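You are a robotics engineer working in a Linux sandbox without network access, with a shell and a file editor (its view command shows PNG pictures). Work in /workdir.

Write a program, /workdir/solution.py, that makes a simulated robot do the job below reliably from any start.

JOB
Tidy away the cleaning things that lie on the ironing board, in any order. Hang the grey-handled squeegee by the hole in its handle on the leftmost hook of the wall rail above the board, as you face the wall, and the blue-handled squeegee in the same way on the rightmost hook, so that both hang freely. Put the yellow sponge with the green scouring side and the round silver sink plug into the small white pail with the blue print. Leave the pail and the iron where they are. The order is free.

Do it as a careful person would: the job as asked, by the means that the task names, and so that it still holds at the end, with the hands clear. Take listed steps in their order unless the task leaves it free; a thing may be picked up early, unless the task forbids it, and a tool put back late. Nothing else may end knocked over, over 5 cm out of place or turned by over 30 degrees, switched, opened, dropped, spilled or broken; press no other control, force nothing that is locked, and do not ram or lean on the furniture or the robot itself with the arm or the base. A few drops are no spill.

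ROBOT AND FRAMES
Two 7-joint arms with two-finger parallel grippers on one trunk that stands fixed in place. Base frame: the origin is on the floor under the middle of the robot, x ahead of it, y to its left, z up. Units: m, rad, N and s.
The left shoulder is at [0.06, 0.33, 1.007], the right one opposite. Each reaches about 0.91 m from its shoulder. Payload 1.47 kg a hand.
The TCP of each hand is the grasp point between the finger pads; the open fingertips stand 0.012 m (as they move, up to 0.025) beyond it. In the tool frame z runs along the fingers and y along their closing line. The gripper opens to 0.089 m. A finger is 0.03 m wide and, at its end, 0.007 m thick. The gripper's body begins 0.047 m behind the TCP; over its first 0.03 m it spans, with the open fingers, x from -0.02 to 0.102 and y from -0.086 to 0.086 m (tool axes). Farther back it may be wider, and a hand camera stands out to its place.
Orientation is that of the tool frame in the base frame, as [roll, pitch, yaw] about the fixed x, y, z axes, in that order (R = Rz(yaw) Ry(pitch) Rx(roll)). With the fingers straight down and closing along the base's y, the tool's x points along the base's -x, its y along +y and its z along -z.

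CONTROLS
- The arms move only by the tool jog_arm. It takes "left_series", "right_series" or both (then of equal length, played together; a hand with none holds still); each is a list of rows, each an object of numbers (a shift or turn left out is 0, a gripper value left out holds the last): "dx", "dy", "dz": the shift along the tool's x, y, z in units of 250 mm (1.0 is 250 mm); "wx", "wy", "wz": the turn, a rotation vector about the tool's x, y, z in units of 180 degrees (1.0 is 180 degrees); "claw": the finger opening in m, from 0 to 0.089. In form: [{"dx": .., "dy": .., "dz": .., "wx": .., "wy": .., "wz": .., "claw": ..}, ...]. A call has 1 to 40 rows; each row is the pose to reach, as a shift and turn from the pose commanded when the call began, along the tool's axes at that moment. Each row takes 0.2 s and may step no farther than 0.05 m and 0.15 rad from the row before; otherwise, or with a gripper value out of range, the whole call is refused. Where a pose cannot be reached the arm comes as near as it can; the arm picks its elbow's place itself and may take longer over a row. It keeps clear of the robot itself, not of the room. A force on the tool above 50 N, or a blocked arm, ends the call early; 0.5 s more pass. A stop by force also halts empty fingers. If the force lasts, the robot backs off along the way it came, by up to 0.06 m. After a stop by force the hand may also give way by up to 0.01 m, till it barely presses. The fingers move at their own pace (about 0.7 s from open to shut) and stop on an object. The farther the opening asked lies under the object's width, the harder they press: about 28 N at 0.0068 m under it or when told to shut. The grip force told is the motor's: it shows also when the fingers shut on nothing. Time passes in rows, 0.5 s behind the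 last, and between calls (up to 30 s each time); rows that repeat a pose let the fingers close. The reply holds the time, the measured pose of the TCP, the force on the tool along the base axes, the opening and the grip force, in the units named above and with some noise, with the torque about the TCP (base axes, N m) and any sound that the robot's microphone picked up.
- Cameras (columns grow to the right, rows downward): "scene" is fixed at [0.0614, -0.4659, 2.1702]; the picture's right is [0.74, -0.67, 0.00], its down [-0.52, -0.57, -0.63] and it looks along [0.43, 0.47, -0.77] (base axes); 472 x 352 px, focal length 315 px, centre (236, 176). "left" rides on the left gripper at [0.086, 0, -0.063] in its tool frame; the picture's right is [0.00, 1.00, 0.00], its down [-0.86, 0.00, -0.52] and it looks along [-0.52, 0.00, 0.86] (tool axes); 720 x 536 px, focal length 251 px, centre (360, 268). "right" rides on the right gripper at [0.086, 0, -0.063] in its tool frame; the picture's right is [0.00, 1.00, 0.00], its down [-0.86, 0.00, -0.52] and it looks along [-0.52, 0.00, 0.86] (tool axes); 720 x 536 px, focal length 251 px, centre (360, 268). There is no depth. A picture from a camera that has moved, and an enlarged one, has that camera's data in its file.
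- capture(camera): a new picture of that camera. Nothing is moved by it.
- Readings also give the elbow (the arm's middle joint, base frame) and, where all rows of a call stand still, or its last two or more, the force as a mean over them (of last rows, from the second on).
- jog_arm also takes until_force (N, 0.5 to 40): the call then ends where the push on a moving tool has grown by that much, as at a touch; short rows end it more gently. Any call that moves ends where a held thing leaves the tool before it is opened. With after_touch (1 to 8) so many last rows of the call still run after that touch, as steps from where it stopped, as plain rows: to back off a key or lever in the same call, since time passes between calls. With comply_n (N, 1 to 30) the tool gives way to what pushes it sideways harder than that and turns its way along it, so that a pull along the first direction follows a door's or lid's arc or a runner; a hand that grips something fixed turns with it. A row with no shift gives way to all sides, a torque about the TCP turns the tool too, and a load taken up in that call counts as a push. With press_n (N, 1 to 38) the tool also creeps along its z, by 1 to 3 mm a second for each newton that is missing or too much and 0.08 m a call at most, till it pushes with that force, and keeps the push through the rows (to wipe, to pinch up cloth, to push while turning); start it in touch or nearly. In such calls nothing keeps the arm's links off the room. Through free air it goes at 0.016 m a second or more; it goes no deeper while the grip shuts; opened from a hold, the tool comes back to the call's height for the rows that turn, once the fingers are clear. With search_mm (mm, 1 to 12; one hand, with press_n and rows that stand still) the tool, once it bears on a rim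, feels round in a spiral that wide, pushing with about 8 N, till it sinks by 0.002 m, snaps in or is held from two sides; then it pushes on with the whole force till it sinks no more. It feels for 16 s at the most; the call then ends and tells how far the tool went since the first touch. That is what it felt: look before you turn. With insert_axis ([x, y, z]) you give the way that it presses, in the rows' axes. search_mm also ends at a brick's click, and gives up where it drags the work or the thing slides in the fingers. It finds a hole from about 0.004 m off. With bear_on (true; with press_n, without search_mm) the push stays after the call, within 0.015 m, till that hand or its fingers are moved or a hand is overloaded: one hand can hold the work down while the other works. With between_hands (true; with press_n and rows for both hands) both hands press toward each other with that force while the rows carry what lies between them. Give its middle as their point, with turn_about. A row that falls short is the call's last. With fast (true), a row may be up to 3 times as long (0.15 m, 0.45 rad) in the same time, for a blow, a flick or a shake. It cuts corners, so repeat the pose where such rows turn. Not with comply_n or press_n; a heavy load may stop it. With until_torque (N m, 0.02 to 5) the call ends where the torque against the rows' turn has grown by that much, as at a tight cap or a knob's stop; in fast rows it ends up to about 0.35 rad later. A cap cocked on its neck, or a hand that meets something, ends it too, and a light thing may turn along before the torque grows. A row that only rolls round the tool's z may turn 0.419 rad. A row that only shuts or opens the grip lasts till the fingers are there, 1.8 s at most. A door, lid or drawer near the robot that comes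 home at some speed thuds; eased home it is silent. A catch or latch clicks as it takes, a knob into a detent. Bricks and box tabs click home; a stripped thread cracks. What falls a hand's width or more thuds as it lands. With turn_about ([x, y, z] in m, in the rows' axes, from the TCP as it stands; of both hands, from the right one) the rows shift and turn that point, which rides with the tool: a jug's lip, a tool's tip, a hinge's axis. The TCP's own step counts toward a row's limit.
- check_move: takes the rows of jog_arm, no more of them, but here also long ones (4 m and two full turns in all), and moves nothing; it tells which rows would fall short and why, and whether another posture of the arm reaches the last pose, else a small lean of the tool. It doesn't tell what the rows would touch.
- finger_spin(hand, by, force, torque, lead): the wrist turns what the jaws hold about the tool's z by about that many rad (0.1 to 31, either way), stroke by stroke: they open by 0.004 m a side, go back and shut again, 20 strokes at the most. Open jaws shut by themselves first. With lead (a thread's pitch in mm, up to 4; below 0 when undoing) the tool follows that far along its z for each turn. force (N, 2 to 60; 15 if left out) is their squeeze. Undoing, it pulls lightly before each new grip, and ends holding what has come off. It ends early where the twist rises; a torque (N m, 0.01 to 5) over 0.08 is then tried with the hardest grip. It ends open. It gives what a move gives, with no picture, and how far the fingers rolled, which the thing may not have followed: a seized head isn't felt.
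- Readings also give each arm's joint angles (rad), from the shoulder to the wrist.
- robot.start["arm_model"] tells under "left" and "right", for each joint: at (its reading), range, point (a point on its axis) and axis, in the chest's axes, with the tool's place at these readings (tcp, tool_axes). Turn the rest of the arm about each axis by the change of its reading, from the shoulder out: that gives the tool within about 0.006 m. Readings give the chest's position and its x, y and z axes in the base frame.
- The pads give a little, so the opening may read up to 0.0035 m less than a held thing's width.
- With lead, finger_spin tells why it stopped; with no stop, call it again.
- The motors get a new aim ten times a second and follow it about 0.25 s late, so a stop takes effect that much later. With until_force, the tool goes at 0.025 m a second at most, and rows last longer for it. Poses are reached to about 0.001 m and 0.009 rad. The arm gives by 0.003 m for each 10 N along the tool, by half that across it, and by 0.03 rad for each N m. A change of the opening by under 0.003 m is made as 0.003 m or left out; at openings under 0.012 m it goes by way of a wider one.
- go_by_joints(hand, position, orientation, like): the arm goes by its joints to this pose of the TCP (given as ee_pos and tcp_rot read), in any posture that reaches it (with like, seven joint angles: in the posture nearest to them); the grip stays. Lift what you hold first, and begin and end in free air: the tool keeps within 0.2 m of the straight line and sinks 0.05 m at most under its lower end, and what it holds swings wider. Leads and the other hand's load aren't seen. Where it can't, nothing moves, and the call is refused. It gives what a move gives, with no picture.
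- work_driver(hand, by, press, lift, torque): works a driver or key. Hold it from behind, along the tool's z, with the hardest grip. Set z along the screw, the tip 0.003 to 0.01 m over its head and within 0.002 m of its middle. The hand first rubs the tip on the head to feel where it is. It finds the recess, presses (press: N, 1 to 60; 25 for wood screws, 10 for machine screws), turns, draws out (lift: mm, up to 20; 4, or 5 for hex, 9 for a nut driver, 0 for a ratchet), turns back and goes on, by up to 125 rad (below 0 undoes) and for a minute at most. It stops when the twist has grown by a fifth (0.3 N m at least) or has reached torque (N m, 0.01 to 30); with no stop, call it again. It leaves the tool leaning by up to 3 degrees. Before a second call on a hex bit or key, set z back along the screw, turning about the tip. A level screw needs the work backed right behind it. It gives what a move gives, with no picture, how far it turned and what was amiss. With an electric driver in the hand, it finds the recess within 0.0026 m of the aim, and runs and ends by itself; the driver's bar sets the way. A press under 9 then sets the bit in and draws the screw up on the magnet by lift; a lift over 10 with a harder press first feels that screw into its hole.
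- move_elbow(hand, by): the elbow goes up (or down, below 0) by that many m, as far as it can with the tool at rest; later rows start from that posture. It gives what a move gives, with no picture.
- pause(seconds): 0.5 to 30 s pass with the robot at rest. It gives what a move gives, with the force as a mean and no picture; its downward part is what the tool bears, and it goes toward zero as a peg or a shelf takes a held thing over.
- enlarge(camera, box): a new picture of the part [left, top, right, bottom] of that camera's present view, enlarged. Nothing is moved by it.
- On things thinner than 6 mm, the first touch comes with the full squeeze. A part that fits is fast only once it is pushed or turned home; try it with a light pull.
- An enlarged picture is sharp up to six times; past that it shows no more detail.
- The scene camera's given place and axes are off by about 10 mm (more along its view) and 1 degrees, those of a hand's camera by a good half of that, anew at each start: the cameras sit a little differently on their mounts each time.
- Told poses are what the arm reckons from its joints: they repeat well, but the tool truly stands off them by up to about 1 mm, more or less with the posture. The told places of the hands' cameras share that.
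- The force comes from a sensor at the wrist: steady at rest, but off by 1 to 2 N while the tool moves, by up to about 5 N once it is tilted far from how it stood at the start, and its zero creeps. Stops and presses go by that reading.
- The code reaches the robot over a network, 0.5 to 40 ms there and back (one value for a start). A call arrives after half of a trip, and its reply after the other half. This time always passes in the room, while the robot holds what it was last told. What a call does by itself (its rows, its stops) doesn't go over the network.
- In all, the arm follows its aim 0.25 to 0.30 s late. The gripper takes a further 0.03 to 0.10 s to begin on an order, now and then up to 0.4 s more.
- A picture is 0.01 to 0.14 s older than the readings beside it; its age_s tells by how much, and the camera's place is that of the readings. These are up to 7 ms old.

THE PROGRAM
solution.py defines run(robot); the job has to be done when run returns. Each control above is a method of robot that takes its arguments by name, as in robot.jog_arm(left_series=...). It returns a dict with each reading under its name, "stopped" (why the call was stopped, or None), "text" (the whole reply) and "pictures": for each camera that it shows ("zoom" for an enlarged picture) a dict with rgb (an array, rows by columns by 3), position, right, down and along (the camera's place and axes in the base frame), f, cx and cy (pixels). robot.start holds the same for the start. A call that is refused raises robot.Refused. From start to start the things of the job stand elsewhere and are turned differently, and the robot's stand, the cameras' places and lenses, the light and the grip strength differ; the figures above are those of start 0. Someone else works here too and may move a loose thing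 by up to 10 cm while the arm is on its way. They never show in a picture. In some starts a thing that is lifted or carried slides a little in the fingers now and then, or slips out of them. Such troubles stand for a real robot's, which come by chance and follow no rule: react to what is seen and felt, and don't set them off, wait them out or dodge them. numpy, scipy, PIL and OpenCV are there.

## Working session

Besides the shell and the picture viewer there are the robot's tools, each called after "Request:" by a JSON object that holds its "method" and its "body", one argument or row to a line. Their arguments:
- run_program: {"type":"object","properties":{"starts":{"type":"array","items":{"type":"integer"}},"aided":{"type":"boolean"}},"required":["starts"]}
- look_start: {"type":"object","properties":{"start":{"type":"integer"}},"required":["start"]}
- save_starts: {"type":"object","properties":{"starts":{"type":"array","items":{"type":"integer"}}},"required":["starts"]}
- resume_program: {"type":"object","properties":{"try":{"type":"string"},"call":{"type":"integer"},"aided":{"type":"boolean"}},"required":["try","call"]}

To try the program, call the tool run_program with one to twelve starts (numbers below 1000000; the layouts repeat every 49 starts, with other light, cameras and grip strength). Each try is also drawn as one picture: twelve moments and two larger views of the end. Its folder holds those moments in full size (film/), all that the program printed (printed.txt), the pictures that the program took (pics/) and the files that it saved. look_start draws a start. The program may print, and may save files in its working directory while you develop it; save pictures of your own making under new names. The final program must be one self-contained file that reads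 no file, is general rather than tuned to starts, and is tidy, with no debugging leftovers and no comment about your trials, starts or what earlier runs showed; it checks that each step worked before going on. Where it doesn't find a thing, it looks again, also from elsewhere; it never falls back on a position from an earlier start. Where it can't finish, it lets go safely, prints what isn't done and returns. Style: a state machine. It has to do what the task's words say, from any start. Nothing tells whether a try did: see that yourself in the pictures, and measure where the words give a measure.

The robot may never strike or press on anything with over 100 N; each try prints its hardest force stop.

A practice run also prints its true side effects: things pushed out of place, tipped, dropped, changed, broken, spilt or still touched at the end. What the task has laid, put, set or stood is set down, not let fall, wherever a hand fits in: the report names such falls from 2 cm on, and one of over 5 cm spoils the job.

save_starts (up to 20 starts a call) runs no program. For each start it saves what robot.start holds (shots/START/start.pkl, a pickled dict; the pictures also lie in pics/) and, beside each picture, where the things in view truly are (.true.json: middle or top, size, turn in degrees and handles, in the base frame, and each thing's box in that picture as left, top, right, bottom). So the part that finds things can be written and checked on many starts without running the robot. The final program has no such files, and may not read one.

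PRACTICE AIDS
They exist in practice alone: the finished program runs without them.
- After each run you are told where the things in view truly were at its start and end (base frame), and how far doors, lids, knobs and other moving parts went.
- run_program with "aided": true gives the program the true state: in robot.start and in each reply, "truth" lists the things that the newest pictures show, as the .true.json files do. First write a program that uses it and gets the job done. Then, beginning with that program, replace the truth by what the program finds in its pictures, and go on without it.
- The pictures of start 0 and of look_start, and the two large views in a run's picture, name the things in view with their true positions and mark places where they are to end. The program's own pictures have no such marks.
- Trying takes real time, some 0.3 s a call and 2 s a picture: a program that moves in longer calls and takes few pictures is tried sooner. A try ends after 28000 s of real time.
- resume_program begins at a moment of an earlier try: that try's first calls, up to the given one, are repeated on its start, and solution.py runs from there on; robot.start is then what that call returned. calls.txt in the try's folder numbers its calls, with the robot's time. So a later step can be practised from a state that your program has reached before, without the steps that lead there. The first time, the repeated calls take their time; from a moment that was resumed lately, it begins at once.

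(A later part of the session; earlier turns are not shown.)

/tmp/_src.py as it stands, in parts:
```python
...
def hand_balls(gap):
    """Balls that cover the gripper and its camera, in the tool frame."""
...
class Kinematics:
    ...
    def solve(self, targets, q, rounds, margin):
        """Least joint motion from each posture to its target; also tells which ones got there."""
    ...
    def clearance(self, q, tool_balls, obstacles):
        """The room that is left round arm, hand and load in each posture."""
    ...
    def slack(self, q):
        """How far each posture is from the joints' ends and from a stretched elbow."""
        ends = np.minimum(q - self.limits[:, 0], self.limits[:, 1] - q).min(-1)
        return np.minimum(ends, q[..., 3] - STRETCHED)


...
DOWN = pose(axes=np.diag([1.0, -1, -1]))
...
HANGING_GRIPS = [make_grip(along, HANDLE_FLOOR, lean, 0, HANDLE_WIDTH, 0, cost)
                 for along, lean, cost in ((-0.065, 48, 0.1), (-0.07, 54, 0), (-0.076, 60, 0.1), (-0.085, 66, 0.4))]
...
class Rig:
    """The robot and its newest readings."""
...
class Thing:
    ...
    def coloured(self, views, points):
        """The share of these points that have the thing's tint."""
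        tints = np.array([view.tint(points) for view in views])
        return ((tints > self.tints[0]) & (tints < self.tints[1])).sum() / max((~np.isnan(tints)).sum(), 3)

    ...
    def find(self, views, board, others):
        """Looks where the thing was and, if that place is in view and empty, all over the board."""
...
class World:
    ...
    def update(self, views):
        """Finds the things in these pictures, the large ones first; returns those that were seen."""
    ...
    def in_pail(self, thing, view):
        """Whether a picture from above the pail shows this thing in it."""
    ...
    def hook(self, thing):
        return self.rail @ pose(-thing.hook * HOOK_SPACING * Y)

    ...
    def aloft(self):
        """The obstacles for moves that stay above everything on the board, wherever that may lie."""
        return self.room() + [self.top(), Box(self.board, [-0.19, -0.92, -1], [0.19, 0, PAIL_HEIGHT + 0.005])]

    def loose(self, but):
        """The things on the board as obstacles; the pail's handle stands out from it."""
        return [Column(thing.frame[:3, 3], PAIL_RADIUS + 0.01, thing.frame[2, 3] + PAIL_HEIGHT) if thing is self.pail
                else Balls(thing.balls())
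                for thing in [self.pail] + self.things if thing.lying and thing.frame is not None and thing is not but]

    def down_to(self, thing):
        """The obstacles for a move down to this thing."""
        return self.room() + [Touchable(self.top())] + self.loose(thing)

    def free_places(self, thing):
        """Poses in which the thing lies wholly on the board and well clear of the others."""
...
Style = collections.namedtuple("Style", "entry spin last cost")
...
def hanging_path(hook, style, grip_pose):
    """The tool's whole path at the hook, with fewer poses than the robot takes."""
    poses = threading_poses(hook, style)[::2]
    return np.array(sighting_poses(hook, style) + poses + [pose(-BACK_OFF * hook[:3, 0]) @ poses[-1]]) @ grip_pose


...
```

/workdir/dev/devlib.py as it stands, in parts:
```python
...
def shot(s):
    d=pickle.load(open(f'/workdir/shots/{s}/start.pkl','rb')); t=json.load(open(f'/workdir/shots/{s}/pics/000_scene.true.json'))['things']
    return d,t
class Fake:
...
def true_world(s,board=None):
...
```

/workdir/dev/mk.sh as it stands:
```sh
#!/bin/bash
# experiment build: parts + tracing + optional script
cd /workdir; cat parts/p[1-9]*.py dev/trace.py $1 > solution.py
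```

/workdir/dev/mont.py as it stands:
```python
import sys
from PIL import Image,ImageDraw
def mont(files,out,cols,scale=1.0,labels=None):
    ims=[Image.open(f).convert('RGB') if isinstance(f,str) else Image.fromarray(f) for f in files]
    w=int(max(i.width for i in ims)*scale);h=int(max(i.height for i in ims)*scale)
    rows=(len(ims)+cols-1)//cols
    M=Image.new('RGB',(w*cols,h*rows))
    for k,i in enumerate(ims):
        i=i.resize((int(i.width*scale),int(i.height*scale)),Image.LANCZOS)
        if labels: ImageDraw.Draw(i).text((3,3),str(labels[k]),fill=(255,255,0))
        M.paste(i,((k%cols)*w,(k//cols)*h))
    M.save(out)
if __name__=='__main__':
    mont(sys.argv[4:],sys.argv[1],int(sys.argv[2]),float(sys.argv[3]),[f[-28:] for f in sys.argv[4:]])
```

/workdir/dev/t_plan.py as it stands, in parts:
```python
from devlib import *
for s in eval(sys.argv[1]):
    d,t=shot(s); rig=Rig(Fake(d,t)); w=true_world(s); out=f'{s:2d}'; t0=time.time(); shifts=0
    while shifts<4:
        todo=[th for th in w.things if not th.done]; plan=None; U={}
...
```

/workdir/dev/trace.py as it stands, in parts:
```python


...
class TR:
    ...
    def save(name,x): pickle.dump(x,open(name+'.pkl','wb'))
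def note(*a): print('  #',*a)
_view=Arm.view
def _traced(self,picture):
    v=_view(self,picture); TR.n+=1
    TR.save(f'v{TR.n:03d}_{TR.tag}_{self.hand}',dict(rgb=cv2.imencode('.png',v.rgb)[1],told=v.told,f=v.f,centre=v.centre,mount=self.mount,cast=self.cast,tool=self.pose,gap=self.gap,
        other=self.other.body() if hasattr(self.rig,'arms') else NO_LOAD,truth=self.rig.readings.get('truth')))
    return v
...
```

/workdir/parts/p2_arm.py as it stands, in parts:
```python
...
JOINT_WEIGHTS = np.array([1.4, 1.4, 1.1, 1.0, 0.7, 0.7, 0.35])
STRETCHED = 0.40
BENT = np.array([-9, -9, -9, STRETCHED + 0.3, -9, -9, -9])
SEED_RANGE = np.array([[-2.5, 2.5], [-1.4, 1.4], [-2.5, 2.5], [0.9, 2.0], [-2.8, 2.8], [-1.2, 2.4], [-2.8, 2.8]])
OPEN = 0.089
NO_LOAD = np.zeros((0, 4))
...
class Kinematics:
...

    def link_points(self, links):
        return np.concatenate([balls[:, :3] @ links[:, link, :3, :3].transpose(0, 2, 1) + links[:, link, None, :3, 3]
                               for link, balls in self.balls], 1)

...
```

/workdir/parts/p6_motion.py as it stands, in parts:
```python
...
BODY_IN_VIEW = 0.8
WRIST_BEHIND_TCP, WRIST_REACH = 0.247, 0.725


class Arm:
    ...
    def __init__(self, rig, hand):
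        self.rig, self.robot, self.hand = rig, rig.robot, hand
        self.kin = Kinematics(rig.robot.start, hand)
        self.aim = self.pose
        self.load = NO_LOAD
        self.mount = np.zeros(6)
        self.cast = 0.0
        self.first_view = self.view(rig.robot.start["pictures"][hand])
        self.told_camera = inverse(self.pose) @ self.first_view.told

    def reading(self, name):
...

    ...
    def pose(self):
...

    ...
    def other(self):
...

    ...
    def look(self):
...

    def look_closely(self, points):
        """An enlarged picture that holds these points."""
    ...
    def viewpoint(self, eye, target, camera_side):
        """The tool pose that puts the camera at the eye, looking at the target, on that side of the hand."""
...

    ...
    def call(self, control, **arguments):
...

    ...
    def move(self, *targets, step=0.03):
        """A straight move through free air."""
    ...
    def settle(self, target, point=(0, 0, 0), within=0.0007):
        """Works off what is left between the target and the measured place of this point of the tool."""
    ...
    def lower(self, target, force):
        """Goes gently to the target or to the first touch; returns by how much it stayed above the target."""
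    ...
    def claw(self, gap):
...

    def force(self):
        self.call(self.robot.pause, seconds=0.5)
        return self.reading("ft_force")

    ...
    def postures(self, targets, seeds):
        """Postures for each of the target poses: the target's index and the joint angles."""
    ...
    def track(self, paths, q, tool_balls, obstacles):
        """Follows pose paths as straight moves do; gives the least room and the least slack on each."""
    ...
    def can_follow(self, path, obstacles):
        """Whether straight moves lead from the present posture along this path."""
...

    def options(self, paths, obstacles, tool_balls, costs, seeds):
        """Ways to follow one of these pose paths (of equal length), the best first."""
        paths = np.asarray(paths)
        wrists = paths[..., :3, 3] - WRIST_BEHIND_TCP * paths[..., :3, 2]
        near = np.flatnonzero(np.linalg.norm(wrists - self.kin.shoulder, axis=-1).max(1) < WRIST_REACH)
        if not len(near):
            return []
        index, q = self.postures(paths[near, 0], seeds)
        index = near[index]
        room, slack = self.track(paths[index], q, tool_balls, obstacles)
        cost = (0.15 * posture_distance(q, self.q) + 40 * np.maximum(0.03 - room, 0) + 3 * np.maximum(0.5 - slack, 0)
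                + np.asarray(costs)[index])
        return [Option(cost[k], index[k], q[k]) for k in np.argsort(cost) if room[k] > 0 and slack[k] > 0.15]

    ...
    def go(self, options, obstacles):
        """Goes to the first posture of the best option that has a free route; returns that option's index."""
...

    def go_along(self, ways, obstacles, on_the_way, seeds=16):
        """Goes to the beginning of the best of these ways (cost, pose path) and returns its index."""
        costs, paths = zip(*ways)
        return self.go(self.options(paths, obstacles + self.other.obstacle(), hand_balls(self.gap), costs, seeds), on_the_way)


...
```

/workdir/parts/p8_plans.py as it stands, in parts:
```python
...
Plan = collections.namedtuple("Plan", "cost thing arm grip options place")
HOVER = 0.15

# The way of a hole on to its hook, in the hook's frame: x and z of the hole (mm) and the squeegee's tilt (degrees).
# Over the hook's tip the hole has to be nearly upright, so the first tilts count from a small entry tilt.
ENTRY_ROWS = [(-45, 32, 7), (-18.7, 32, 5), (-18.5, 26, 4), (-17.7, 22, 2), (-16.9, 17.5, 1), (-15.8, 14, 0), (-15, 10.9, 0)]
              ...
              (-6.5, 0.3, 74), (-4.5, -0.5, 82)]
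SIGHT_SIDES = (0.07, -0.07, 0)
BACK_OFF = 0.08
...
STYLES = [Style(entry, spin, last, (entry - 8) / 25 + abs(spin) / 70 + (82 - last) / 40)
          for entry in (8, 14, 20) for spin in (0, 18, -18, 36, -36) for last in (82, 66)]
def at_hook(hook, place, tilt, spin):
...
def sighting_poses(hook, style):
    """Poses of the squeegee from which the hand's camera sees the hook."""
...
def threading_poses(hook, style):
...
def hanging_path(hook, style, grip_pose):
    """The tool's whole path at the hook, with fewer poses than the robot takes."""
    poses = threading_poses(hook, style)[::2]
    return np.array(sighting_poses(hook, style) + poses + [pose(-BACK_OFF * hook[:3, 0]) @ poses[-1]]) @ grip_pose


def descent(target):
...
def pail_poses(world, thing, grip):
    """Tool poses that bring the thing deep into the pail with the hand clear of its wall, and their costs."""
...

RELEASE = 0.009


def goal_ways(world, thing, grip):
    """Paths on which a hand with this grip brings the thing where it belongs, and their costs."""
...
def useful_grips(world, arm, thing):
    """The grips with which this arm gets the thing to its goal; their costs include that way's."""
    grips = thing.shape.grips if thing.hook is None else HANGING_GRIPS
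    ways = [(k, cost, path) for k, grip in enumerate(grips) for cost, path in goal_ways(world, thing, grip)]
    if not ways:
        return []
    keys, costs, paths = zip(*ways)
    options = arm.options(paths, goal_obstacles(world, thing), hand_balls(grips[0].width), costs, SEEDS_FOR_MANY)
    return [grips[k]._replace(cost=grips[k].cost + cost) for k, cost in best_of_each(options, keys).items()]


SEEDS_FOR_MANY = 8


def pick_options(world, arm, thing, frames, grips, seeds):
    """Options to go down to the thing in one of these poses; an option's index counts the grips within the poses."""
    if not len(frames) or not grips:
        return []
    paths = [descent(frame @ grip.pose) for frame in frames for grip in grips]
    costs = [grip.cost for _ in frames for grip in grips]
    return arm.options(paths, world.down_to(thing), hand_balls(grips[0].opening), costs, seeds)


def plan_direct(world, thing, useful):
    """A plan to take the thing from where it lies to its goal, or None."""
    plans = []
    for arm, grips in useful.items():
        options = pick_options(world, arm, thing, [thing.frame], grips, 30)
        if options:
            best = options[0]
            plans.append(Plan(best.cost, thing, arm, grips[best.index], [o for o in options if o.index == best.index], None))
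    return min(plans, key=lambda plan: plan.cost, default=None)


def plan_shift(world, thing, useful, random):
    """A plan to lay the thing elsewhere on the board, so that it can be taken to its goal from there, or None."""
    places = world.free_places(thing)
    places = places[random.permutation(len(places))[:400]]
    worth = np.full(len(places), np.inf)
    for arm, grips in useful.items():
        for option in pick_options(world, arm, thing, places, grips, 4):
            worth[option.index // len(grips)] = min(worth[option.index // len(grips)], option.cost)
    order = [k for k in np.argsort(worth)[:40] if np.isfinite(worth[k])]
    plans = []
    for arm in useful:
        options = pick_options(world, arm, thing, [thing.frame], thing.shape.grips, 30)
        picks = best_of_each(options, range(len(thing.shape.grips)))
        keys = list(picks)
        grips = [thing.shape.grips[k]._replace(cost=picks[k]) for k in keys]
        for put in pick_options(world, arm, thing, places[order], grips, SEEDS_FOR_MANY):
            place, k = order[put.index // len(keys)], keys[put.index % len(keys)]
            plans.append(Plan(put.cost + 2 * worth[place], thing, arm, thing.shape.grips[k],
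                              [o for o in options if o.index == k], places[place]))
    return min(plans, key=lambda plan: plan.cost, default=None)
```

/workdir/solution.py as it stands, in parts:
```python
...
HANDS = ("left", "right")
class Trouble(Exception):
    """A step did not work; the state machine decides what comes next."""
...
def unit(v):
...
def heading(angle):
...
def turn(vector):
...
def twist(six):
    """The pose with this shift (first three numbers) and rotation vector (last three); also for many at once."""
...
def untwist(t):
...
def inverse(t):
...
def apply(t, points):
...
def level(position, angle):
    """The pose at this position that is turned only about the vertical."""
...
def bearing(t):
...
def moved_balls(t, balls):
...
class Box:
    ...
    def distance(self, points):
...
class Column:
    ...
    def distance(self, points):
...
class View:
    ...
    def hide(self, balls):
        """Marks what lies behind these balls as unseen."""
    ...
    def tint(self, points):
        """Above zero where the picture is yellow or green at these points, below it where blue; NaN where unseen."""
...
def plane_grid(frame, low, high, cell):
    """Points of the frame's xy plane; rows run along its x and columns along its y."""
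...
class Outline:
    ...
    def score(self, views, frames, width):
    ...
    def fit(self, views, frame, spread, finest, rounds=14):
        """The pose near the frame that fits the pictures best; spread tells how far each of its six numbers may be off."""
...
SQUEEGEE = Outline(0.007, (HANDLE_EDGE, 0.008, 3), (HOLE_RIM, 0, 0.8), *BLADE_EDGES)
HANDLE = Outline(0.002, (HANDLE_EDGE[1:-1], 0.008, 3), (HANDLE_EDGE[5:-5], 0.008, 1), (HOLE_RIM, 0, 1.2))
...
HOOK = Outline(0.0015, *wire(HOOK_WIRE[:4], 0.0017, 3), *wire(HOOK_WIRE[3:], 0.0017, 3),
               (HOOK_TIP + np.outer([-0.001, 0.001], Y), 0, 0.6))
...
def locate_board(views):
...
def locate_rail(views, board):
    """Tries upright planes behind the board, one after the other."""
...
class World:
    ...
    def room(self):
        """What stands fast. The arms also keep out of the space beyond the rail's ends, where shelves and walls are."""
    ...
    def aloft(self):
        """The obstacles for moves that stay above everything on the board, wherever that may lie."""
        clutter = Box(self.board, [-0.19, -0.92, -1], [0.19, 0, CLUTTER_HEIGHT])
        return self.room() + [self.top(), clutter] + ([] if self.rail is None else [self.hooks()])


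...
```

```bash
cd /workdir && cat > dev/t8.py <<'E'
from devlib import *
for s in(30,34,19):
    d,t=shot(s); w=true_world(s); rig=Rig(Fake(d,t)); a=rig.arms['left']; th=w.things[2]; g=HANGING_GRIPS[3]
    for st in(Style(20,0,66,0),Style(20,-18,82,0)):
        P=hanging_path(w.hook(th),st,g.pose)
        i,q=a.postures(P[:1],60); R=[];S=[];Q=[]
        for T in P:
            q2,ok=a.kin.solve(T,q,10,0.); R.append(a.kin.clearance(q2,hand_balls(.029),w.aloft())); S.append(np.where(ok,a.kin.slack(q2),-1)-2*(np.abs(q2-q).max(1)>.8)); q=q2; Q.append(q)
        R=np.array(R);S=np.array(S);Q=np.array(Q)
        print(s,st,len(i))
        for k in np.argsort(-np.minimum(S,R*20).clip(-.2,.3).sum(0))[:2]: print(' room',(R[:,k]*1000).round().astype(int),'slack',S[:,k].round(2),Q[5,k].round(1))
E
python dev/t8.py
```

```text
30 Style(entry=20, spin=0, last=66, cost=0) 41
 room [100  87  99  89  73  72  70  66  64  23  23  84] slack [1.13 0.87 1.03 0.62 0.39 0.3  0.31 0.72 0.8  0.4  0.4  0.8 ] [ 1.1  0.7 -1.6  0.7  0.8  0.7  0.1]
 room [64 42 40 40 37 38 38 37 40 32 32 50] slack [1.12 0.82 0.97 0.57 0.34 0.26 0.26 0.66 0.62 0.1  0.1  0.32] [-0.   0.5  1.3  0.7 -1.6  1.   0.7]
30 Style(entry=20, spin=-18, last=82, cost=0) 44
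 room [ 97  75  82  81  64  63  61  60  62  64  64 104] slack [ 1.25 -1.06  1.14  0.76  0.56  0.5   0.51  0.81 -1.41  0.39  0.22  0.22] [ 0.1  0.2  0.3  0.9 -0.2  0.5  0. ]
 room [ 97  75  82  82  64  63  61  60  62  64  64 105] slack [ 1.25 -1.06  1.14  0.76  0.56  0.5   0.51  0.81 -1.41  0.39  0.21  0.23] [ 0.1  0.2  0.3  0.9 -0.2  0.5  0. ]
34 Style(entry=20, spin=0, last=66, cost=0) 42
 room [100  92  99  94  73  72  70  66  64  25  25  88] slack [1.13 0.87 1.03 0.62 0.39 0.3  0.31 0.72 0.79 0.4  0.4  0.8 ] [ 1.1  0.7 -1.6  0.7  0.8  0.7  0.1]
 room [68 46 43 44 41 42 42 41 43 35 35 55] slack [1.12 0.82 0.97 0.57 0.34 0.26 0.26 0.66 0.62 0.1  0.1  0.32] [-0.   0.5  1.3  0.7 -1.6  1.   0.7]
34 Style(entry=20, spin=-18, last=82, cost=0) 44
 room [ 97  79  87  86  64  63  61  60  62  64  67 105] slack [ 1.25 -1.06  1.14  0.76  0.56  0.5   0.51  0.81 -1.41  0.39  0.22  0.22] [ 0.1  0.2  0.3  0.9 -0.2  0.5  0. ]
 room [ 97  80  87  87  64  63  61  60  62  64  67 105] slack [ 1.25 -1.06  1.14  0.76  0.56  0.51  0.51  0.81 -1.41  0.39  0.21  0.22] [ 0.1  0.2  0.3  0.9 -0.2  0.5  0. ]
19 Style(entry=20, spin=0, last=66, cost=0) 43
 room [124 124 124  97  73  72  70  66  64  64  64 121] slack [1.09 1.05 1.12 0.69 0.44 0.36 0.36 0.75 0.81 0.35 0.35 0.69] [ 0.6  0.4 -0.9  0.8  0.4  0.5 -0. ]
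 room [124 124 124  97  73  72  70  66  64  64  64 121] slack [1.1  1.01 1.08 0.67 0.42 0.34 0.34 0.72 0.79 0.32 0.32 0.68] [ 0.7  0.5 -1.1  0.7  0.6  0.6 -0.1]
19 Style(entry=20, spin=-18, last=82, cost=0) 43
 room [126 116 116  89  64  63  62  60  62  30 -37 -37] slack [ 0.96  1.04  1.    0.62  0.32  0.21  0.22  0.7   0.8   0.31 -3.    0.48] [-0.1  0.4  0.3  0.6  0.3  0.6 -0.4]
 room [126 116 116  89  64  63  61  60  62  29 -38 -39] slack [ 0.96  1.04  1.    0.62  0.32  0.21  0.21  0.7   0.8   0.31 -3.    0.48] [-0.1  0.4  0.2  0.6  0.3  0.6 -0.4]
```

```bash
cd /workdir && python - <<'E'
p='parts/p6_motion.py'; s=open(p).read()
old=s[s.index("    def options(self"):s.index("        room, slack = self.track(paths[index]")]
new='''    def options(self, paths, obstacles, tool_balls, costs, effort):
        """Ways to follow one of these pose paths (of equal length), the best first; effort counts the postures tried."""
        paths = np.asarray(paths)
        near = np.flatnonzero(self.kin.within_reach(paths).all(1))
        if not len(near):
            return []
        index, q = self.postures(paths[near, 0], int(np.clip(effort // len(near), 4, 80)))
        index = near[index]
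'''
s=s.replace(old,new).replace("\nWRIST_BEHIND_TCP, WRIST_REACH = 0.247, 0.725","")
s=s.replace("def go_along(self, ways, obstacles, on_the_way, seeds=16):","def go_along(self, ways, obstacles, on_the_way, effort):").replace("hand_balls(self.gap), costs, seeds), on_the_way)","hand_balls(self.gap), costs, effort), on_the_way)")
open(p,'w').write(s)
p='parts/p2_arm.py'; s=open(p).read()
s=s.replace("""    def link_points(self""","""    def within_reach(self, tools):
        \"\"\"Whether the wrist, with its sideways offset turned to the shoulder, is near enough for these tool poses.\"\"\"
        wrist = tools[..., :3, 3] - WRIST_BEHIND_TCP * tools[..., :3, 2] - self.shoulder
        along = (wrist * tools[..., :3, 2]).sum(-1)
        across = np.linalg.norm(np.cross(wrist, tools[..., :3, 2]), axis=-1)
        return np.hypot(across - WRIST_OFFSET, along) < WRIST_REACH

    def link_points(self""")
s=s.replace("STRETCHED = 0.40\n","WRIST_BEHIND_TCP, WRIST_OFFSET, WRIST_REACH = 0.2466, 0.076, 0.646\nSTRETCHED = 0.40\n")
open(p,'w').write(s)
p='parts/p8_plans.py'; s=open(p).read()
s=s.replace("SIGHT_SIDES = (0.07, -0.07, 0)","SIGHT_SIDES = (0.07, 0, -0.07)")
s=s.replace('''    """The tool's whole path at the hook, with fewer poses than the robot takes."""
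    poses = threading_poses(hook, style)[::2]''','''    """The tool's whole path at the hook: sighting, threading and backing off."""
    poses = threading_poses(hook, style)''')
s=s.replace("hand_balls(grips[0].width), costs, SEEDS_FOR_MANY)","hand_balls(grips[0].width), costs, 2000)").replace("\n\nSEEDS_FOR_MANY = 8\n","")
s=s.replace("def pick_options(world, arm, thing, frames, grips, seeds):","def pick_options(world, arm, thing, frames, grips):").replace("costs, seeds)","costs, 1500)")
s=s.replace("grips, 30)","grips)").replace("places, grips, 4)","places, grips)").replace("grips, SEEDS_FOR_MANY)","grips)")
s=s.replace("\n\nRELEASE = 0.009\n","").replace("HOVER = 0.15\n","HOVER = 0.15\nRELEASE = 0.009\n")
open(p,'w').write(s)
E
cat > parts/p9_job.py <<'E'


# ---------------------------------------------------------------- the state machine

MOST_TRIES, MOST_RETRIES, MOST_TROUBLES = 7, 3, 40
TOUCH = 6.0

# Views for calibrating a camera: its side, and how far its eye is along and over the board and its aim along it.
CALIBRATION_VIEWS = [(1, 0.25, 0.215, 0.07), (1, -0.09, 0.25, -0.07), (-1, -0.07, 0.26, -0.07), (-1, -0.11, 0.215, 0.07)]
SURVEY_SPOTS = {"left": (-0.18, -0.4), "right": (-0.74, -0.52)}


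class Job:
    """Each state is a method that returns the next state. A state that raises Trouble leads to `recover`."""

    def __init__(self, robot):
        self.rig = Rig(robot)
        self.arm = self.rig.arms["right"]
        self.parked = {self.arm.other}
        self.calibrated = set()
        self.world = self.plan = None
        self.entered = collections.Counter()
        self.troubles = self.retries = 0
        self.way_back = []
        self.held = self.hook = self.style = None

    def run(self):
        state = self.find_board
        while state is not None:
            self.entered[state] += 1
            TR.state(self, state)
            try:
                state = state()
            except Trouble as trouble:
                print(f"{state.__name__}: {trouble}")
                self.troubles += 1
                state = self.recover if self.troubles < MOST_TROUBLES else self.give_up

    # getting to know the room

    def find_board(self):
        if self.entered[self.find_board] == 1:
            views = [arm.first_view for arm in self.rig.arms.values()]
        else:
            for arm in self.rig.arms.values():
                arm.move(arm.aim @ turn(0.4 * (-1) ** self.entered[self.find_board] * Z) @ pose(-0.02 * Z))
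            views = [arm.look() for arm in self.rig.arms.values()]
        board = locate_board(views)
        if board is None:
            raise Trouble("the ironing board is not seen")
        self.world = World(board)
        return self.set_up

    def set_up(self):
        """Goes on with what is still unknown; the left arm stays still till the wall is known."""
        left, right = (self.rig.arms[hand] for hand in HANDS)
        if self.world is None:
            return self.find_board if self.entered[self.find_board] < 4 else self.finish
        if right not in self.calibrated:
            self.use(right)
            return self.calibrate
        if self.world.rail is None and self.entered[self.find_rail] < 4:
            return self.find_rail
        if left not in self.calibrated:
            self.use(left)
            return self.calibrate
        return self.survey

    def calibrate(self):
        arm, world = self.arm, self.world
        arm.calibrations += 1
        if arm.calibrations == 3:
            self.calibrated.add(arm)
        along = apply(inverse(world.board), arm.kin.shoulder)[1]
        along += np.sign(-0.5 - along) * 0.1 * arm.calibrations
        patch = world.board @ pose(np.clip(along, -0.72, -0.22) * Y)
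        views = [self.look_from(apply(patch, [0, eye, up]), apply(patch, aim * Y), side * patch[:3, 1] + 1.5 * Z, 50)
                 for side, eye, up, aim in CALIBRATION_VIEWS]
        arm.cast += np.nanmedian([view.tint(plane_grid(patch, [-0.15, -0.2], [0.15, 0.2], 0.01)) for view in views])
        found = calibrate(views, patch)
        if found is None:
            raise Trouble(f"the {arm.hand} camera's views do not agree")
        arm.mount, world.board[2, 3] = found[:6], found[6]
        self.calibrated.add(arm)
        return self.set_up

    def find_rail(self):
        board, again = self.world.board, self.entered[self.find_rail] - 1
        x, y, _ = apply(inverse(board), self.arm.kin.shoulder)
        eyes = [[min(x + 0.25, -0.17), y + side + 0.04 * again, 0.56 + 0.05 * again * (-1) ** again] for side in (0.08, 0.35)]
        views = [self.look_from(apply(board, eye), apply(board, [0.3, -0.58, 0.62]), Z) for eye in eyes]
        self.world.rail = locate_rail(views, board)
        if self.world.rail is None:
            raise Trouble("the hook rail is not seen")
        return self.set_up

    def survey(self):
        """Looks over the whole board, each time from slightly other places."""
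        world, views = self.world, []
        aside = 0.05 * np.sin(2.4 * (self.entered[self.survey] - 1))
        for arm in (self.arm, self.arm.other):
            self.use(arm)
            for along in SURVEY_SPOTS[arm.hand]:
                views.append(self.look_from(apply(world.board, [-0.03, along + aside, 0.34]),
                                            apply(world.board, [-0.05, along + aside, 0]), -world.board[:3, 0]))
        seen = world.update(views)
        for thing in [world.pail] + self.left_to_do():
            if thing not in seen:
                thing.frame = None
        return self.check_pail if world.pail in seen and (world.plug not in seen or world.sponge not in seen) else self.choose

    # choosing and taking a thing

    def choose(self):
        world = self.world
        ready = [thing for thing in self.left_to_do() if thing.frame is not None
                 and (world.pail.frame if thing.hook is None else world.rail) is not None]
        waiting = [world.sponge] if world.plug in ready and world.sponge in ready else []
        for things in ([thing for thing in ready if thing not in waiting], waiting):
            useful = {}
            for thing in things:
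                useful[thing] = {arm: useful_grips(world, arm, thing) for arm in self.rig.arms.values()}
                self.plan = plan_direct(world, thing, useful[thing])
                if self.plan:
                    return self.approach
            for thing in things:
                self.plan = plan_shift(world, thing, useful[thing], self.rig.random)
                if self.plan:
                    return self.approach
        if not self.left_to_do():
            return self.finish
        for thing in self.left_to_do():
            thing.tries += 2
        raise Trouble("not seen or out of reach: " + ", ".join(thing.name for thing in self.world.things if not thing.done))

    def approach(self):
        plan = self.plan
        plan.thing.tries += 1
        self.retries = 0
        self.use(plan.arm)
        self.arm.claw(plan.grip.opening)
        self.arm.go(plan.options, self.world.aloft())
        return self.align

    def align(self):
        """Goes down in two stages, and looks before each one whether the things still lie where they did."""
        arm, world, thing = self.arm, self.world, self.plan.thing
        for height in (0.06, 0):
            before = thing.frame
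            if thing not in world.update([arm.look()]):
                raise Trouble(f"the {thing.name} is not where it was")
            thing.frame = nearest_alike(thing, before)
            moved = np.linalg.norm(thing.balls() - moved_balls(before, thing.shape.balls), axis=1).max()
            target = thing.frame @ self.plan.grip.pose
            above = pose((arm.aim[2, 3] - target[2, 3]) * Z) @ target
            if moved > 0.02 or not arm.can_follow([above, target], world.down_to(thing)):
                print(f"things have moved near the {thing.name}")
                self.go_back()
                return self.choose
            arm.move(above)
            self.way_back.append(above)
            if arm.lower(pose(height * Z) @ target, TOUCH) > 0.004:
                raise Trouble(f"the hand met something over the {thing.name}")
        return self.grasp

    def grasp(self):
        arm, thing, grip = self.arm, self.plan.thing, self.plan.grip
        arm.claw(grip.squeeze)
        note("gap", arm.gap, arm.reading("finger_force"))
        if not self.grip_is_right():
            raise Trouble(f"the fingers did not close on the {thing.name}")
        self.take_load(inverse(arm.pose) @ thing.frame)
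        thing.lying = False
        arm.move(pose(0.02 * Z) @ arm.aim, step=0.007)
        arm.move(pose((HOVER - 0.02) * Z) @ arm.aim)
        self.way_back = []
        self.check_hold()
        return self.carry

    def carry(self):
        if self.plan.place is not None or self.retries > MOST_RETRIES:
            return self.set_down
        return self.go_to_pail if self.plan.thing.hook is None else self.sight_hook

    def set_down(self):
        """Lays the thing on the board: at the planned place, else at a free one."""
        arm, world, thing = self.arm, self.world, self.plan.thing
        planned = thing.frame if self.plan.place is None else self.plan.place
        free = world.free_places(thing)
        places = [planned, *free[self.rig.random.permutation(len(free))[:200]]]
        ways = [(5 * (place is not planned), descent(place @ inverse(self.held))) for place in places]
        place = places[arm.go_along(ways, world.down_to(thing), world.aloft(), 3000)]
        world.update([arm.look().hide(moved_balls(arm.pose, arm.load))])
        balls = moved_balls(place, thing.shape.balls)
        if min((other.distance(balls[:, :3]) - balls[:, 3]).min() for other in world.loose(thing) + world.room()) < -0.005:
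            raise Trouble(f"the place for the {thing.name} is no longer free")
        self.check_hold()
        self.way_back = [arm.aim]
        target = place @ inverse(self.held)
        arm.move(pose((arm.aim[2, 3] - target[2, 3]) * Z) @ target)
        if arm.lower(target, 4.0) > 0.012:
            raise Trouble(f"the {thing.name} met something over the board")
        self.release(self.plan.grip.opening)
        thing.frame = place
        self.go_back()
        if thing not in world.update([arm.look()]):
            raise Trouble(f"the {thing.name} is not seen where it was laid")
        return self.choose

    # the pail

    def go_to_pail(self):
        arm, world = self.arm, self.world
        poses = pail_poses(world, self.plan.thing, self.plan.grip)
        ways = [(cost, descent(tool)) for cost, tool in poses]
        target = poses[arm.go_along(ways, world.down_to(world.pail), world.aloft(), 1000)][1]
        self.in_pail = inverse(world.pail.frame) @ target
        return self.put_in_pail

    def put_in_pail(self):
        arm, world, pail = self.arm, self.world, self.world.pail
        before = pail.frame
        if not pail.find([arm.look().hide(moved_balls(arm.pose, arm.load))], world.board, []):
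            raise Trouble("the pail is not seen")
        if np.linalg.norm(pail.frame[:3, 3] - before[:3, 3]) > 0.015:
            print("the pail has moved")
            return self.go_to_pail
        self.check_hold()
        target = pose(pail.frame[:3, 3] - before[:3, 3]) @ before @ self.in_pail
        arm.move(pose(HOVER * Z) @ target)
        self.way_back = [arm.aim]
        left = arm.lower(target, 3.5)
        note("left", left, arm.reading("ft_force"))
        if left > 0.02:
            raise Trouble(f"the {self.plan.thing.name} met something on its way into the pail")
        self.release(self.plan.grip.width + RELEASE)
        self.plan.thing.frame = None
        self.go_back()
        return self.check_pail

    def check_pail(self):
        """Looks into the pail for those of its things that do not lie on the board."""
        world = self.world
        missing = [thing for thing in (world.plug, world.sponge) if thing.frame is None and not thing.done]
        if missing:
            self.use(min(self.rig.arms.values(), key=lambda arm: np.linalg.norm(world.pail.frame[:3, 3] - arm.kin.shoulder)
                         - 0.15 * (arm is self.arm)))
            self.arm.claw(OPEN)
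            view = self.look_from(apply(world.pail.frame, 0.28 * Z), world.pail.frame[:3, 3], -world.board[:3, 0])
            world.pail.find([view], world.board, [])
            for thing in missing:
                thing.done = world.in_pail(thing, view)
                thing.lying = not thing.done
        if self.plan and self.plan.thing in missing and not self.plan.thing.done:
            raise Trouble(f"the {self.plan.thing.name} is not seen in the pail")
        return self.choose

    # the hooks

    def sight_hook(self):
        """Measures the hook with the same camera that sees the hole, from three sides."""
        arm, world = self.arm, self.world
        hook, grip_pose = world.hook(self.plan.thing), inverse(self.held)
        ways = [(style.cost, hanging_path(hook, style, grip_pose)) for style in STYLES]
        self.style = STYLES[arm.go_along(ways, world.aloft(), world.aloft(), 2500)]
        note(self.style, arm.q)
        views = []
        for squeegee in sighting_poses(hook, self.style):
            arm.move(squeegee @ grip_pose)
            views.append(arm.look_closely(apply(hook, HOOK_SURROUNDINGS)))
        self.hook = locate_hook(views, hook)
        if self.hook is None:
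            raise Trouble("the hook is not seen clearly")
        return self.thread

    def thread(self):
        """Brings the hole down over the hook's tip and swings the squeegee down, giving way to what it feels."""
        arm = self.arm
        before, above, *inward = threading_poses(self.hook, self.style)
        self.check_hold()
        self.way_back = [arm.aim]
        arm.move(before @ inverse(self.held))
        self.check_hold()
        aside = THREADING_SEARCH[self.retries] * self.hook[:3, 0]
        self.way_back.append(arm.aim)
        arm.move(pose(aside) @ above @ inverse(self.held), step=0.01)
        arm.settle(arm.aim, self.held[:3, 3])
        unloaded = arm.force()
        for k, squeegee in enumerate(inward):
            self.way_back.append(arm.aim)
            arm.move(pose(aside) @ squeegee @ inverse(self.held), step=0.004 if k < len(ENTRY_ROWS) - 2 else 0.008)
            push = arm.force() - unloaded
            across = push - squeegee[:3, 2] * (push @ squeegee[:3, 2])
            note("thread", k, (push @ squeegee[:3, :3]).round(1), (aside @ self.hook[:3, :3] * 1000).round(1), arm.q.round(2))
            if np.linalg.norm(across) > 2:
                aside += 0.00015 * across
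            if np.linalg.norm(push) > 15 or (k in THREADING_CHECKS and self.check_hold() > 0.0035):
                raise Trouble("the hole does not go on to the hook")
        return self.test_hook

    def test_hook(self):
        """A light pull down the handle: the hook has to hold against it."""
        arm = self.arm
        unloaded, along = arm.force(), (arm.pose @ self.held)[:3, 0]
        self.way_back.append(arm.aim)
        for _ in range(8):
            pull = (arm.force() - unloaded) @ along
            note("pull", round(pull, 1))
            if pull > 2.5:
                return self.let_go
            arm.move(pose(-0.001 * along) @ arm.aim)
        raise Trouble("the hook does not hold the squeegee")

    def let_go(self):
        self.release(self.plan.grip.opening)
        self.way_back = []
        self.arm.move(pose(-BACK_OFF * self.hook[:3, 0]) @ self.arm.aim, step=0.012)
        return self.check_hook

    def check_hook(self):
        arm, thing = self.arm, self.plan.thing
        hanging = at_hook(self.hook, [-0.003, 0, -0.003], 89, 0)
        arm.wait(2)
        for side in (None, 0.08, -0.08):
            view = arm.look() if side is None else self.look_from(apply(self.hook, [-0.28, side, -0.1]), apply(self.hook, -0.08 * Z), Z)
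            if hangs(view, hanging):
                thing.done, thing.lying = True, False
                return self.choose
        raise Trouble(f"the {thing.name} does not hang on its hook")

    # trouble and the end

    def recover(self):
        """Backs out of the step; goes on with a thing that is still held, else starts afresh from looking."""
        arm = self.arm
        if self.held is not None and not self.still_held():
            print(f"the {self.plan.thing.name} has slipped from the hand")
            self.release(self.plan.grip.opening)
            if self.hook is not None and np.linalg.norm(arm.pose[:3, 3] - self.hook[:3, 3]) < 0.13:
                return self.let_go
        if self.held is None and self.way_back:
            arm.claw(self.plan.grip.opening)
        self.go_back()
        if self.held is None:
            self.plan = None
            return self.set_up
        self.retries += 1
        return self.carry

    def give_up(self):
        self.troubles = -np.inf
        return self.finish

    def finish(self):
        if self.world is not None:
            for arm in self.rig.arms.values():
                self.park(arm)
        undone = ["everything"] if self.world is None else [thing.name for thing in self.world.things if not thing.done]
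        print("not done: " + ", ".join(undone) if undone else "all is tidied away")

    # what the states share

    def left_to_do(self):
        return [thing for thing in self.world.things if not thing.done and thing.tries < MOST_TRIES]

    def use(self, arm):
        self.park(arm.other)
        self.parked.discard(arm)
        self.arm = arm

    def park(self, arm):
        """Takes the hand out to its own side, fingers down."""
        if arm not in self.parked:
            out = np.sign(arm.kin.shoulder[1])
            ways = [(abs(angle - 70) / 60, [level(arm.kin.shoulder + 0.25 * heading(out * np.radians(angle)) + 0.24 * Z,
                                                  out * np.radians(angle) + np.pi) @ DOWN]) for angle in range(10, 111, 20)]
            arm.go_along(ways, self.world.aloft(), self.world.aloft(), 150)
            self.parked.add(arm)

    def look_from(self, eye, target, camera_side, most_roll=180):
        """A picture of the target from as near to the eye as the arm can get."""
        arm = self.arm
        inward = unit(arm.kin.shoulder + 0.25 * Z - eye)
        ways = []
        for pull, roll in itertools.product(np.arange(0, 0.3, 0.04), (0, 25, -25, 50, -50, 90, -90, 180)):
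            if abs(roll) <= most_roll:
                there = eye + pull * inward
                side = apply(turn(np.radians(roll) * unit(target - there)), camera_side)
                ways.append((10 * pull + min(abs(roll), 60) / 90, [arm.viewpoint(there, target, side)]))
        arm.go_along(ways, self.world.aloft(), self.world.aloft(), 600)
        return arm.look()

    def go_back(self):
        way, self.way_back = self.way_back[::-1], []
        if way:
            self.arm.move(*way, step=0.015)

    def take_load(self, held):
        self.held = held
        self.arm.load = moved_balls(held, self.plan.thing.shape.balls)

    def release(self, opening):
        self.arm.claw(opening)
        self.held, self.arm.load = None, NO_LOAD
        self.plan.thing.lying = True

    def grip_is_right(self):
        grip = self.plan.grip
        return max(grip.squeeze - 0.003, 0.45 * grip.width) < self.arm.gap < grip.width + 0.007

    def still_held(self):
        thing = self.plan.thing
        self.arm.wait(1)
        if thing is not self.world.sponge:
            return self.grip_is_right()
        return thing.coloured([self.arm.look()], apply(self.arm.pose, BETWEEN_THE_PADS)) > 0.5

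    def check_hold(self):
        """Makes sure that the thing is still held; measures a squeegee's hole anew and tells how far it has moved."""
        arm, thing = self.arm, self.plan.thing
        if not self.still_held():
            raise Trouble(f"the {thing.name} is not in the hand")
        if thing.hook is None:
            return 0
        before = arm.pose @ self.held
        now = locate_handle(arm.look_closely(apply(before, HANDLE_SURROUNDINGS)), before)
        if now is None:
            raise Trouble(f"the hole of the {thing.name} is not seen")
        self.take_load(inverse(arm.pose) @ now)
        return np.linalg.norm(now[:3, 3] - before[:3, 3])


HOOK_SURROUNDINGS = np.array([[-0.025, 0.02, -0.015], [-0.025, -0.02, -0.015], [0.015, 0.02, 0.055], [0.015, -0.02, 0.055]])
HANDLE_SURROUNDINGS = np.array([[0.03, 0.03, 0.015], [0.03, -0.03, 0.015], [-0.06, 0.03, 0], [-0.06, -0.03, 0]])
BETWEEN_THE_PADS = plane_grid(pose(0.012 * Z), [-0.01, -0.012], [0.011, 0.013], 0.004)
THREADING_SEARCH = (0, 0, 0.002, -0.002)
THREADING_CHECKS = (2, 4, 8)


def nearest_alike(thing, before):
    """Of the poses in which the thing looks the same, the one nearest to its earlier pose."""
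    if thing.hook is None and thing.frame[:3, 0] @ before[:3, 0] < 0:
        return thing.frame @ turn(np.pi * Z)
    return thing.frame


def locate_hook(views, guess):
    shifts = np.array(list(itertools.product(np.arange(-0.012, 0.0121, 0.002), repeat=3)))
    frames = guess @ twist(np.c_[shifts, 0 * shifts])
    frame = HOOK.fit(views, frames[HOOK.score(views, frames, 0.001).argmax()], [0.0012, 0.001, 0.0015, 0, 0, 0], 0.0004)
    quality = HOOK.quality(views, frame, 0.0004)
    note("hook", frame[:3, 3].round(4), (untwist(inverse(guess) @ frame)[:3] * 1000).round(1), round(quality, 2))
    return frame if quality > 0.1 else None


def locate_handle(view, guess):
    frame = HANDLE.fit([view], guess, [0.003, 0.0015, 0.003, 0.01, 0.02, 0.01], 0.0003)
    quality = HANDLE.quality([view], frame, 0.0003)
    note("handle", (untwist(inverse(guess) @ frame) * 1000).round(1), round(quality, 2))
    return frame if quality > 0.1 else None


def hangs(view, hanging):
    frame = SQUEEGEE.fit([view], hanging, [0.002, 0.002, 0.002, 0.1, 0.05, 0.04], 0.001)
    quality = SQUEEGEE.quality([view], frame, 0.001)
    note("hangs", (untwist(inverse(hanging) @ frame) * 1000).round(1), round(quality, 2))
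    return quality > 0.12


def run(robot):
    Job(robot).run()
E
python - <<'E'
p='/workdir/parts/p6_motion.py'; s=open(p).read()
s=s.replace("""    def force(self):
        self.call(self.robot.pause, seconds=0.5)
""","""    def wait(self, seconds):
        self.call(self.robot.pause, seconds=seconds)

    def force(self):
        self.wait(0.5)
""").replace("        self.cast = 0.0\n","        self.cast = 0.0\n        self.calibrations = 0\n")
open(p,'w').write(s)
p='/workdir/dev/trace.py'; s=open(p).read()
s=s.replace("def note(*a)","""    def state(job,st):
        TR.tag=st.__name__; TR.job=job
        p=job.plan
        extra=(p.thing.name,p.arm.hand,'lean %.0f'%np.degrees(np.arctan2(p.grip.pose[2,0],abs(p.grip.pose[2,2]))),'cost %.1f'%p.cost,'shift' if p.place is not None else '') if TR.tag=='approach' else ()
        LOG('>',TR.tag,'t=%.0f'%job.rig.readings['clock'],'call',TR.calls,*extra)
    def found(th,q,frame,n):
        LOG('    found',th.name,'q%.2f'%q,frame[:2,3].round(4),'%.0f'%np.degrees(bearing(frame)),'searched' if n>1 else '')
    calls=0
def LOG(*a):
    with open('log.txt','a') as f: print(*a,file=f)
_print=print
def print(*a):
    _print(*a); LOG('!!',*a)
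_note=Rig.note
def _noted(self,reply):
    TR.calls+=1
    if reply.get('stopped'): LOG('   stopped:',reply['stopped'])
    if 'heard' in reply.get('text','') or 'sound' in reply.get('text',''): LOG('   text:',[l for l in reply['text'].split('\\n') if 'heard' in l or 'sound' in l])
    return _note(self,reply)
Rig.note=_noted
def note(*a)""").replace("def note(*a): print('  #',*a)","def note(*a): LOG('  #',*a)")
s=s.replace("truth=self.rig.readings.get('truth')))","truth=self.rig.readings.get('truth'),held=getattr(getattr(TR,'job',None),'held',None)))\n    LOG('    view',TR.n)")
open(p,'w').write(s)
E
export OMP_NUM_THREADS=1 OPENBLAS_NUM_THREADS=1; (timeout 560 python dev/t_plan.py "[19,30,34,9]" > /tmp/a.txt 2>&1 & timeout 560 python dev/t_plan.py "[46,23,18,41]" > /tmp/b.txt 2>&1; wait); sort -n /tmp/a.txt /tmp/b.txt; bash dev/mk.sh; python -m pyflakes solution.py 2>&1 | head
```

```text
 9 | sink r 18 c0.6 | spon l 0 c0.8 | blue r 54 c1.1 | SHIFT grey l 35 c4.4 | grey r 60 c1.6 24s
18 | sink r 18 c0.9 | spon r 0 c0.8 | SHIFT grey r 35 c5.7 | grey r 60 c1.7 | SHIFT blue r 0 c1.7 | blue r 54 c0.7 19s
19 | sink r 18 c0.8 | spon r 0 c1.2 | SHIFT grey l 0 c5.7 | grey l 66 c2.7 | SHIFT blue r 0 c5.6 | blue r 66 c2.5 10s
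23 | sink r 18 c0.7 | spon l -12 c1.0 | SHIFT grey l -18 c5.5 | grey l 60 c2.1 | SHIFT blue r 0 c2.6 | blue r 60 c1.1 22s
30 | sink r 18 c0.7 | spon r 0 c0.7 | blue r 60 c1.7 | SHIFT grey l 0 c5.6 | grey l 66 c2.6 12s
34 | sink r 18 c0.5 | spon r 0 c0.7 | blue r 60 c1.9 | SHIFT grey l 0 c5.7 | grey l 66 c2.7 14s
41 | sink r 18 c0.6 | spon r 40 c2.1 | blue r 54 c1.0 | SHIFT grey l 35 c4.5 | grey r 60 c1.7 13s
46 | sink r 18 c0.6 | spon r 12 c1.0 | grey l 60 c3.5 | SHIFT blue r 0 c3.6 | blue r 60 c1.6 15s
python3.13: No module named pyflakes
```

Request:
{"method": "run_program", "body": {
  "starts": [39,6],
  "aided": true
}}

```text
start 39: the program crashed; ended at 0 s after 0 calls; force stops 0; side effects: none; picture: runs/021_start39/film.png
truly, at the start (base frame, m): plug middle [0.26, -0.136, 0.893], turned -69.0 degrees; yogurt pail middle [0.415, -0.088, 0.937], turned 4.0 degrees; squeegee middle [0.407, 0.19, 0.892], turned -108.0 degrees; left laundry hook rail hook top [0.59, 0.2, 1.555], turned -90.0 degrees; squeegee middle [0.315, -0.313, 0.892], turned -1.0 degrees; right laundry hook rail hook top [0.59, -0.3, 1.555], turned -90.0 degrees; sponge middle [0.262, -0.022, 0.895], turned 89.0 degrees; iron heat dial middle [0.375, 0.468, 0.939], turned to 0.0 degrees (shut 0.0, open 270.0); pail handle middle [0.418, -0.135, 0.949], turned to -0.0 degrees (shut 0.0, open 200.0); iron middle [0.36, 0.468, 0.936], turned 0.0 degrees; wool wash bottle middle [0.406, 0.657, 1.465], turned -117.0 degrees; wool wash bottle middle [0.502, 0.656, 1.465], turned -98.0 degrees
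truly, at the end (base frame, m): plug middle [0.26, -0.136, 0.893], turned -69.0 degrees; yogurt pail middle [0.415, -0.088, 0.937], turned 4.0 degrees; squeegee middle [0.407, 0.19, 0.892], turned -108.0 degrees; left laundry hook rail hook top [0.59, 0.2, 1.555], turned -90.0 degrees; squeegee middle [0.315, -0.313, 0.892], turned -1.0 degrees; right laundry hook rail hook top [0.59, -0.3, 1.555], turned -90.0 degrees; sponge middle [0.262, -0.022, 0.895], turned 89.0 degrees; iron heat dial middle [0.375, 0.468, 0.939], turned to 0.0 degrees (shut 0.0, open 270.0); pail handle middle [0.418, -0.135, 0.949], turned to -0.0 degrees (shut 0.0, open 200.0); iron middle [0.36, 0.468, 0.936], turned 0.0 degrees; wool wash bottle middle [0.406, 0.657, 1.465], turned -117.0 degrees; wool wash bottle middle [0.502, 0.656, 1.465], turned -98.0 degrees
truly, parts that move: iron heat dial turns from 0 (shut) to 270 (open) degrees: 0 at the start, 0 to 0 on the way, 0 at the end; pail handle turns from 0 (shut) to 200 (open) degrees: -0 at the start, -0 to -0 on the way, -0 at the end
Traceback (most recent call last):
  File "solution.py", line 1675, in run
    Job(robot).run()
    ~~~^^^^^^^
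  File "solution.py", line 1221, in __init__
    self.rig = Rig(robot)
               ~~~^^^^^^^
  File "solution.py", line 899, in __init__
    self.arms = {hand: Arm(self, hand) for hand in HANDS}
                       ~~~^^^^^^^^^^^^
  File "solution.py", line 644, in __init__
    self.first_view = self.view(rig.robot.start["pictures"][hand])
                      ~~~~~~~~~^^^^^^^^^^^^^^^^^^^^^^^^^^^^^^^^^^^
  File "solution.py", line 1710, in _traced
    LOG('    view',TR.n)
    ~~~^^^^^^^^^^^^^^^^^
  File "solution.py", line 1693, in LOG
    with open('log.txt','a') as f: print(*a,file=f)
                                   ~~~~~^^^^^^^^^^^
TypeError: print() got an unexpected keyword argument 'file'

start 6: the program crashed; ended at 0 s after 0 calls; force stops 0; side effects: none; picture: runs/021_start6/film.png
truly, at the start (base frame, m): plug middle [0.24, 0.034, 0.893], turned -90.0 degrees; yogurt pail middle [0.442, 0.163, 0.937], turned 6.0 degrees; squeegee middle [0.351, 0.415, 0.892], turned 179.0 degrees; left laundry hook rail hook top [0.59, 0.2, 1.555], turned -90.0 degrees; squeegee middle [0.348, -0.128, 0.892], turned 174.0 degrees; right laundry hook rail hook top [0.59, -0.3, 1.555], turned -90.0 degrees; sponge middle [0.22, 0.148, 0.895], turned 35.0 degrees; pail handle middle [0.447, 0.116, 0.949], turned to -0.0 degrees (shut 0.0, open 200.0); wool wash bottle middle [0.406, 0.657, 1.465], turned -117.0 degrees; wool wash bottle middle [0.502, 0.656, 1.465], turned -98.0 degrees; iron heat dial middle [0.375, 0.643, 0.939], turned to 0.0 degrees (shut 0.0, open 270.0)
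truly, at the end (base frame, m): plug middle [0.24, 0.034, 0.893], turned -90.0 degrees; yogurt pail middle [0.442, 0.163, 0.937], turned 6.0 degrees; squeegee middle [0.351, 0.415, 0.892], turned 179.0 degrees; left laundry hook rail hook top [0.59, 0.2, 1.555], turned -90.0 degrees; squeegee middle [0.348, -0.128, 0.892], turned 174.0 degrees; right laundry hook rail hook top [0.59, -0.3, 1.555], turned -90.0 degrees; sponge middle [0.22, 0.148, 0.895], turned 35.0 degrees; pail handle middle [0.447, 0.116, 0.949], turned to -0.0 degrees (shut 0.0, open 200.0); wool wash bottle middle [0.406, 0.657, 1.465], turned -117.0 degrees; wool wash bottle middle [0.502, 0.656, 1.465], turned -98.0 degrees; iron heat dial middle [0.375, 0.643, 0.939], turned to 0.0 degrees (shut 0.0, open 270.0)
truly, parts that move: pail handle turns from 0 (shut) to 200 (open) degrees: -0 at the start, -0 to -0 on the way, -0 at the end; iron heat dial turns from 0 (shut) to 270 (open) degrees: 0 at the start, 0 to 0 on the way, 0 at the end
Traceback (most recent call last):
  File "solution.py", line 1675, in run
    Job(robot).run()
    ~~~^^^^^^^
  File "solution.py", line 1221, in __init__
    self.rig = Rig(robot)
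               ~~~^^^^^^^
  File "solution.py", line 899, in __init__
    self.arms = {hand: Arm(self, hand) for hand in HANDS}
                       ~~~^^^^^^^^^^^^
  File "solution.py", line 644, in __init__
    self.first_view = self.view(rig.robot.start["pictures"][hand])
                      ~~~~~~~~~^^^^^^^^^^^^^^^^^^^^^^^^^^^^^^^^^^^
  File "solution.py", line 1710, in _traced
    LOG('    view',TR.n)
    ~~~^^^^^^^^^^^^^^^^^
  File "solution.py", line 1693, in LOG
    with open('log.txt','a') as f: print(*a,file=f)
                                   ~~~~~^^^^^^^^^^^
TypeError: print() got an unexpected keyword argument 'file'
```

```bash
cd /workdir && sed -i "s/as f: print(\*a,file=f)/as f: _print(*a,file=f)/" dev/trace.py && bash dev/mk.sh && wc -l parts/*
```

```text
  136 parts/p1_geometry.py
  152 parts/p2_arm.py
  117 parts/p3_camera.py
  116 parts/p4_outlines.py
  103 parts/p5_shapes.py
  279 parts/p6_motion.py
  163 parts/p7_world.py
  138 parts/p8_plans.py
  471 parts/p9_job.py
 1675 total
```

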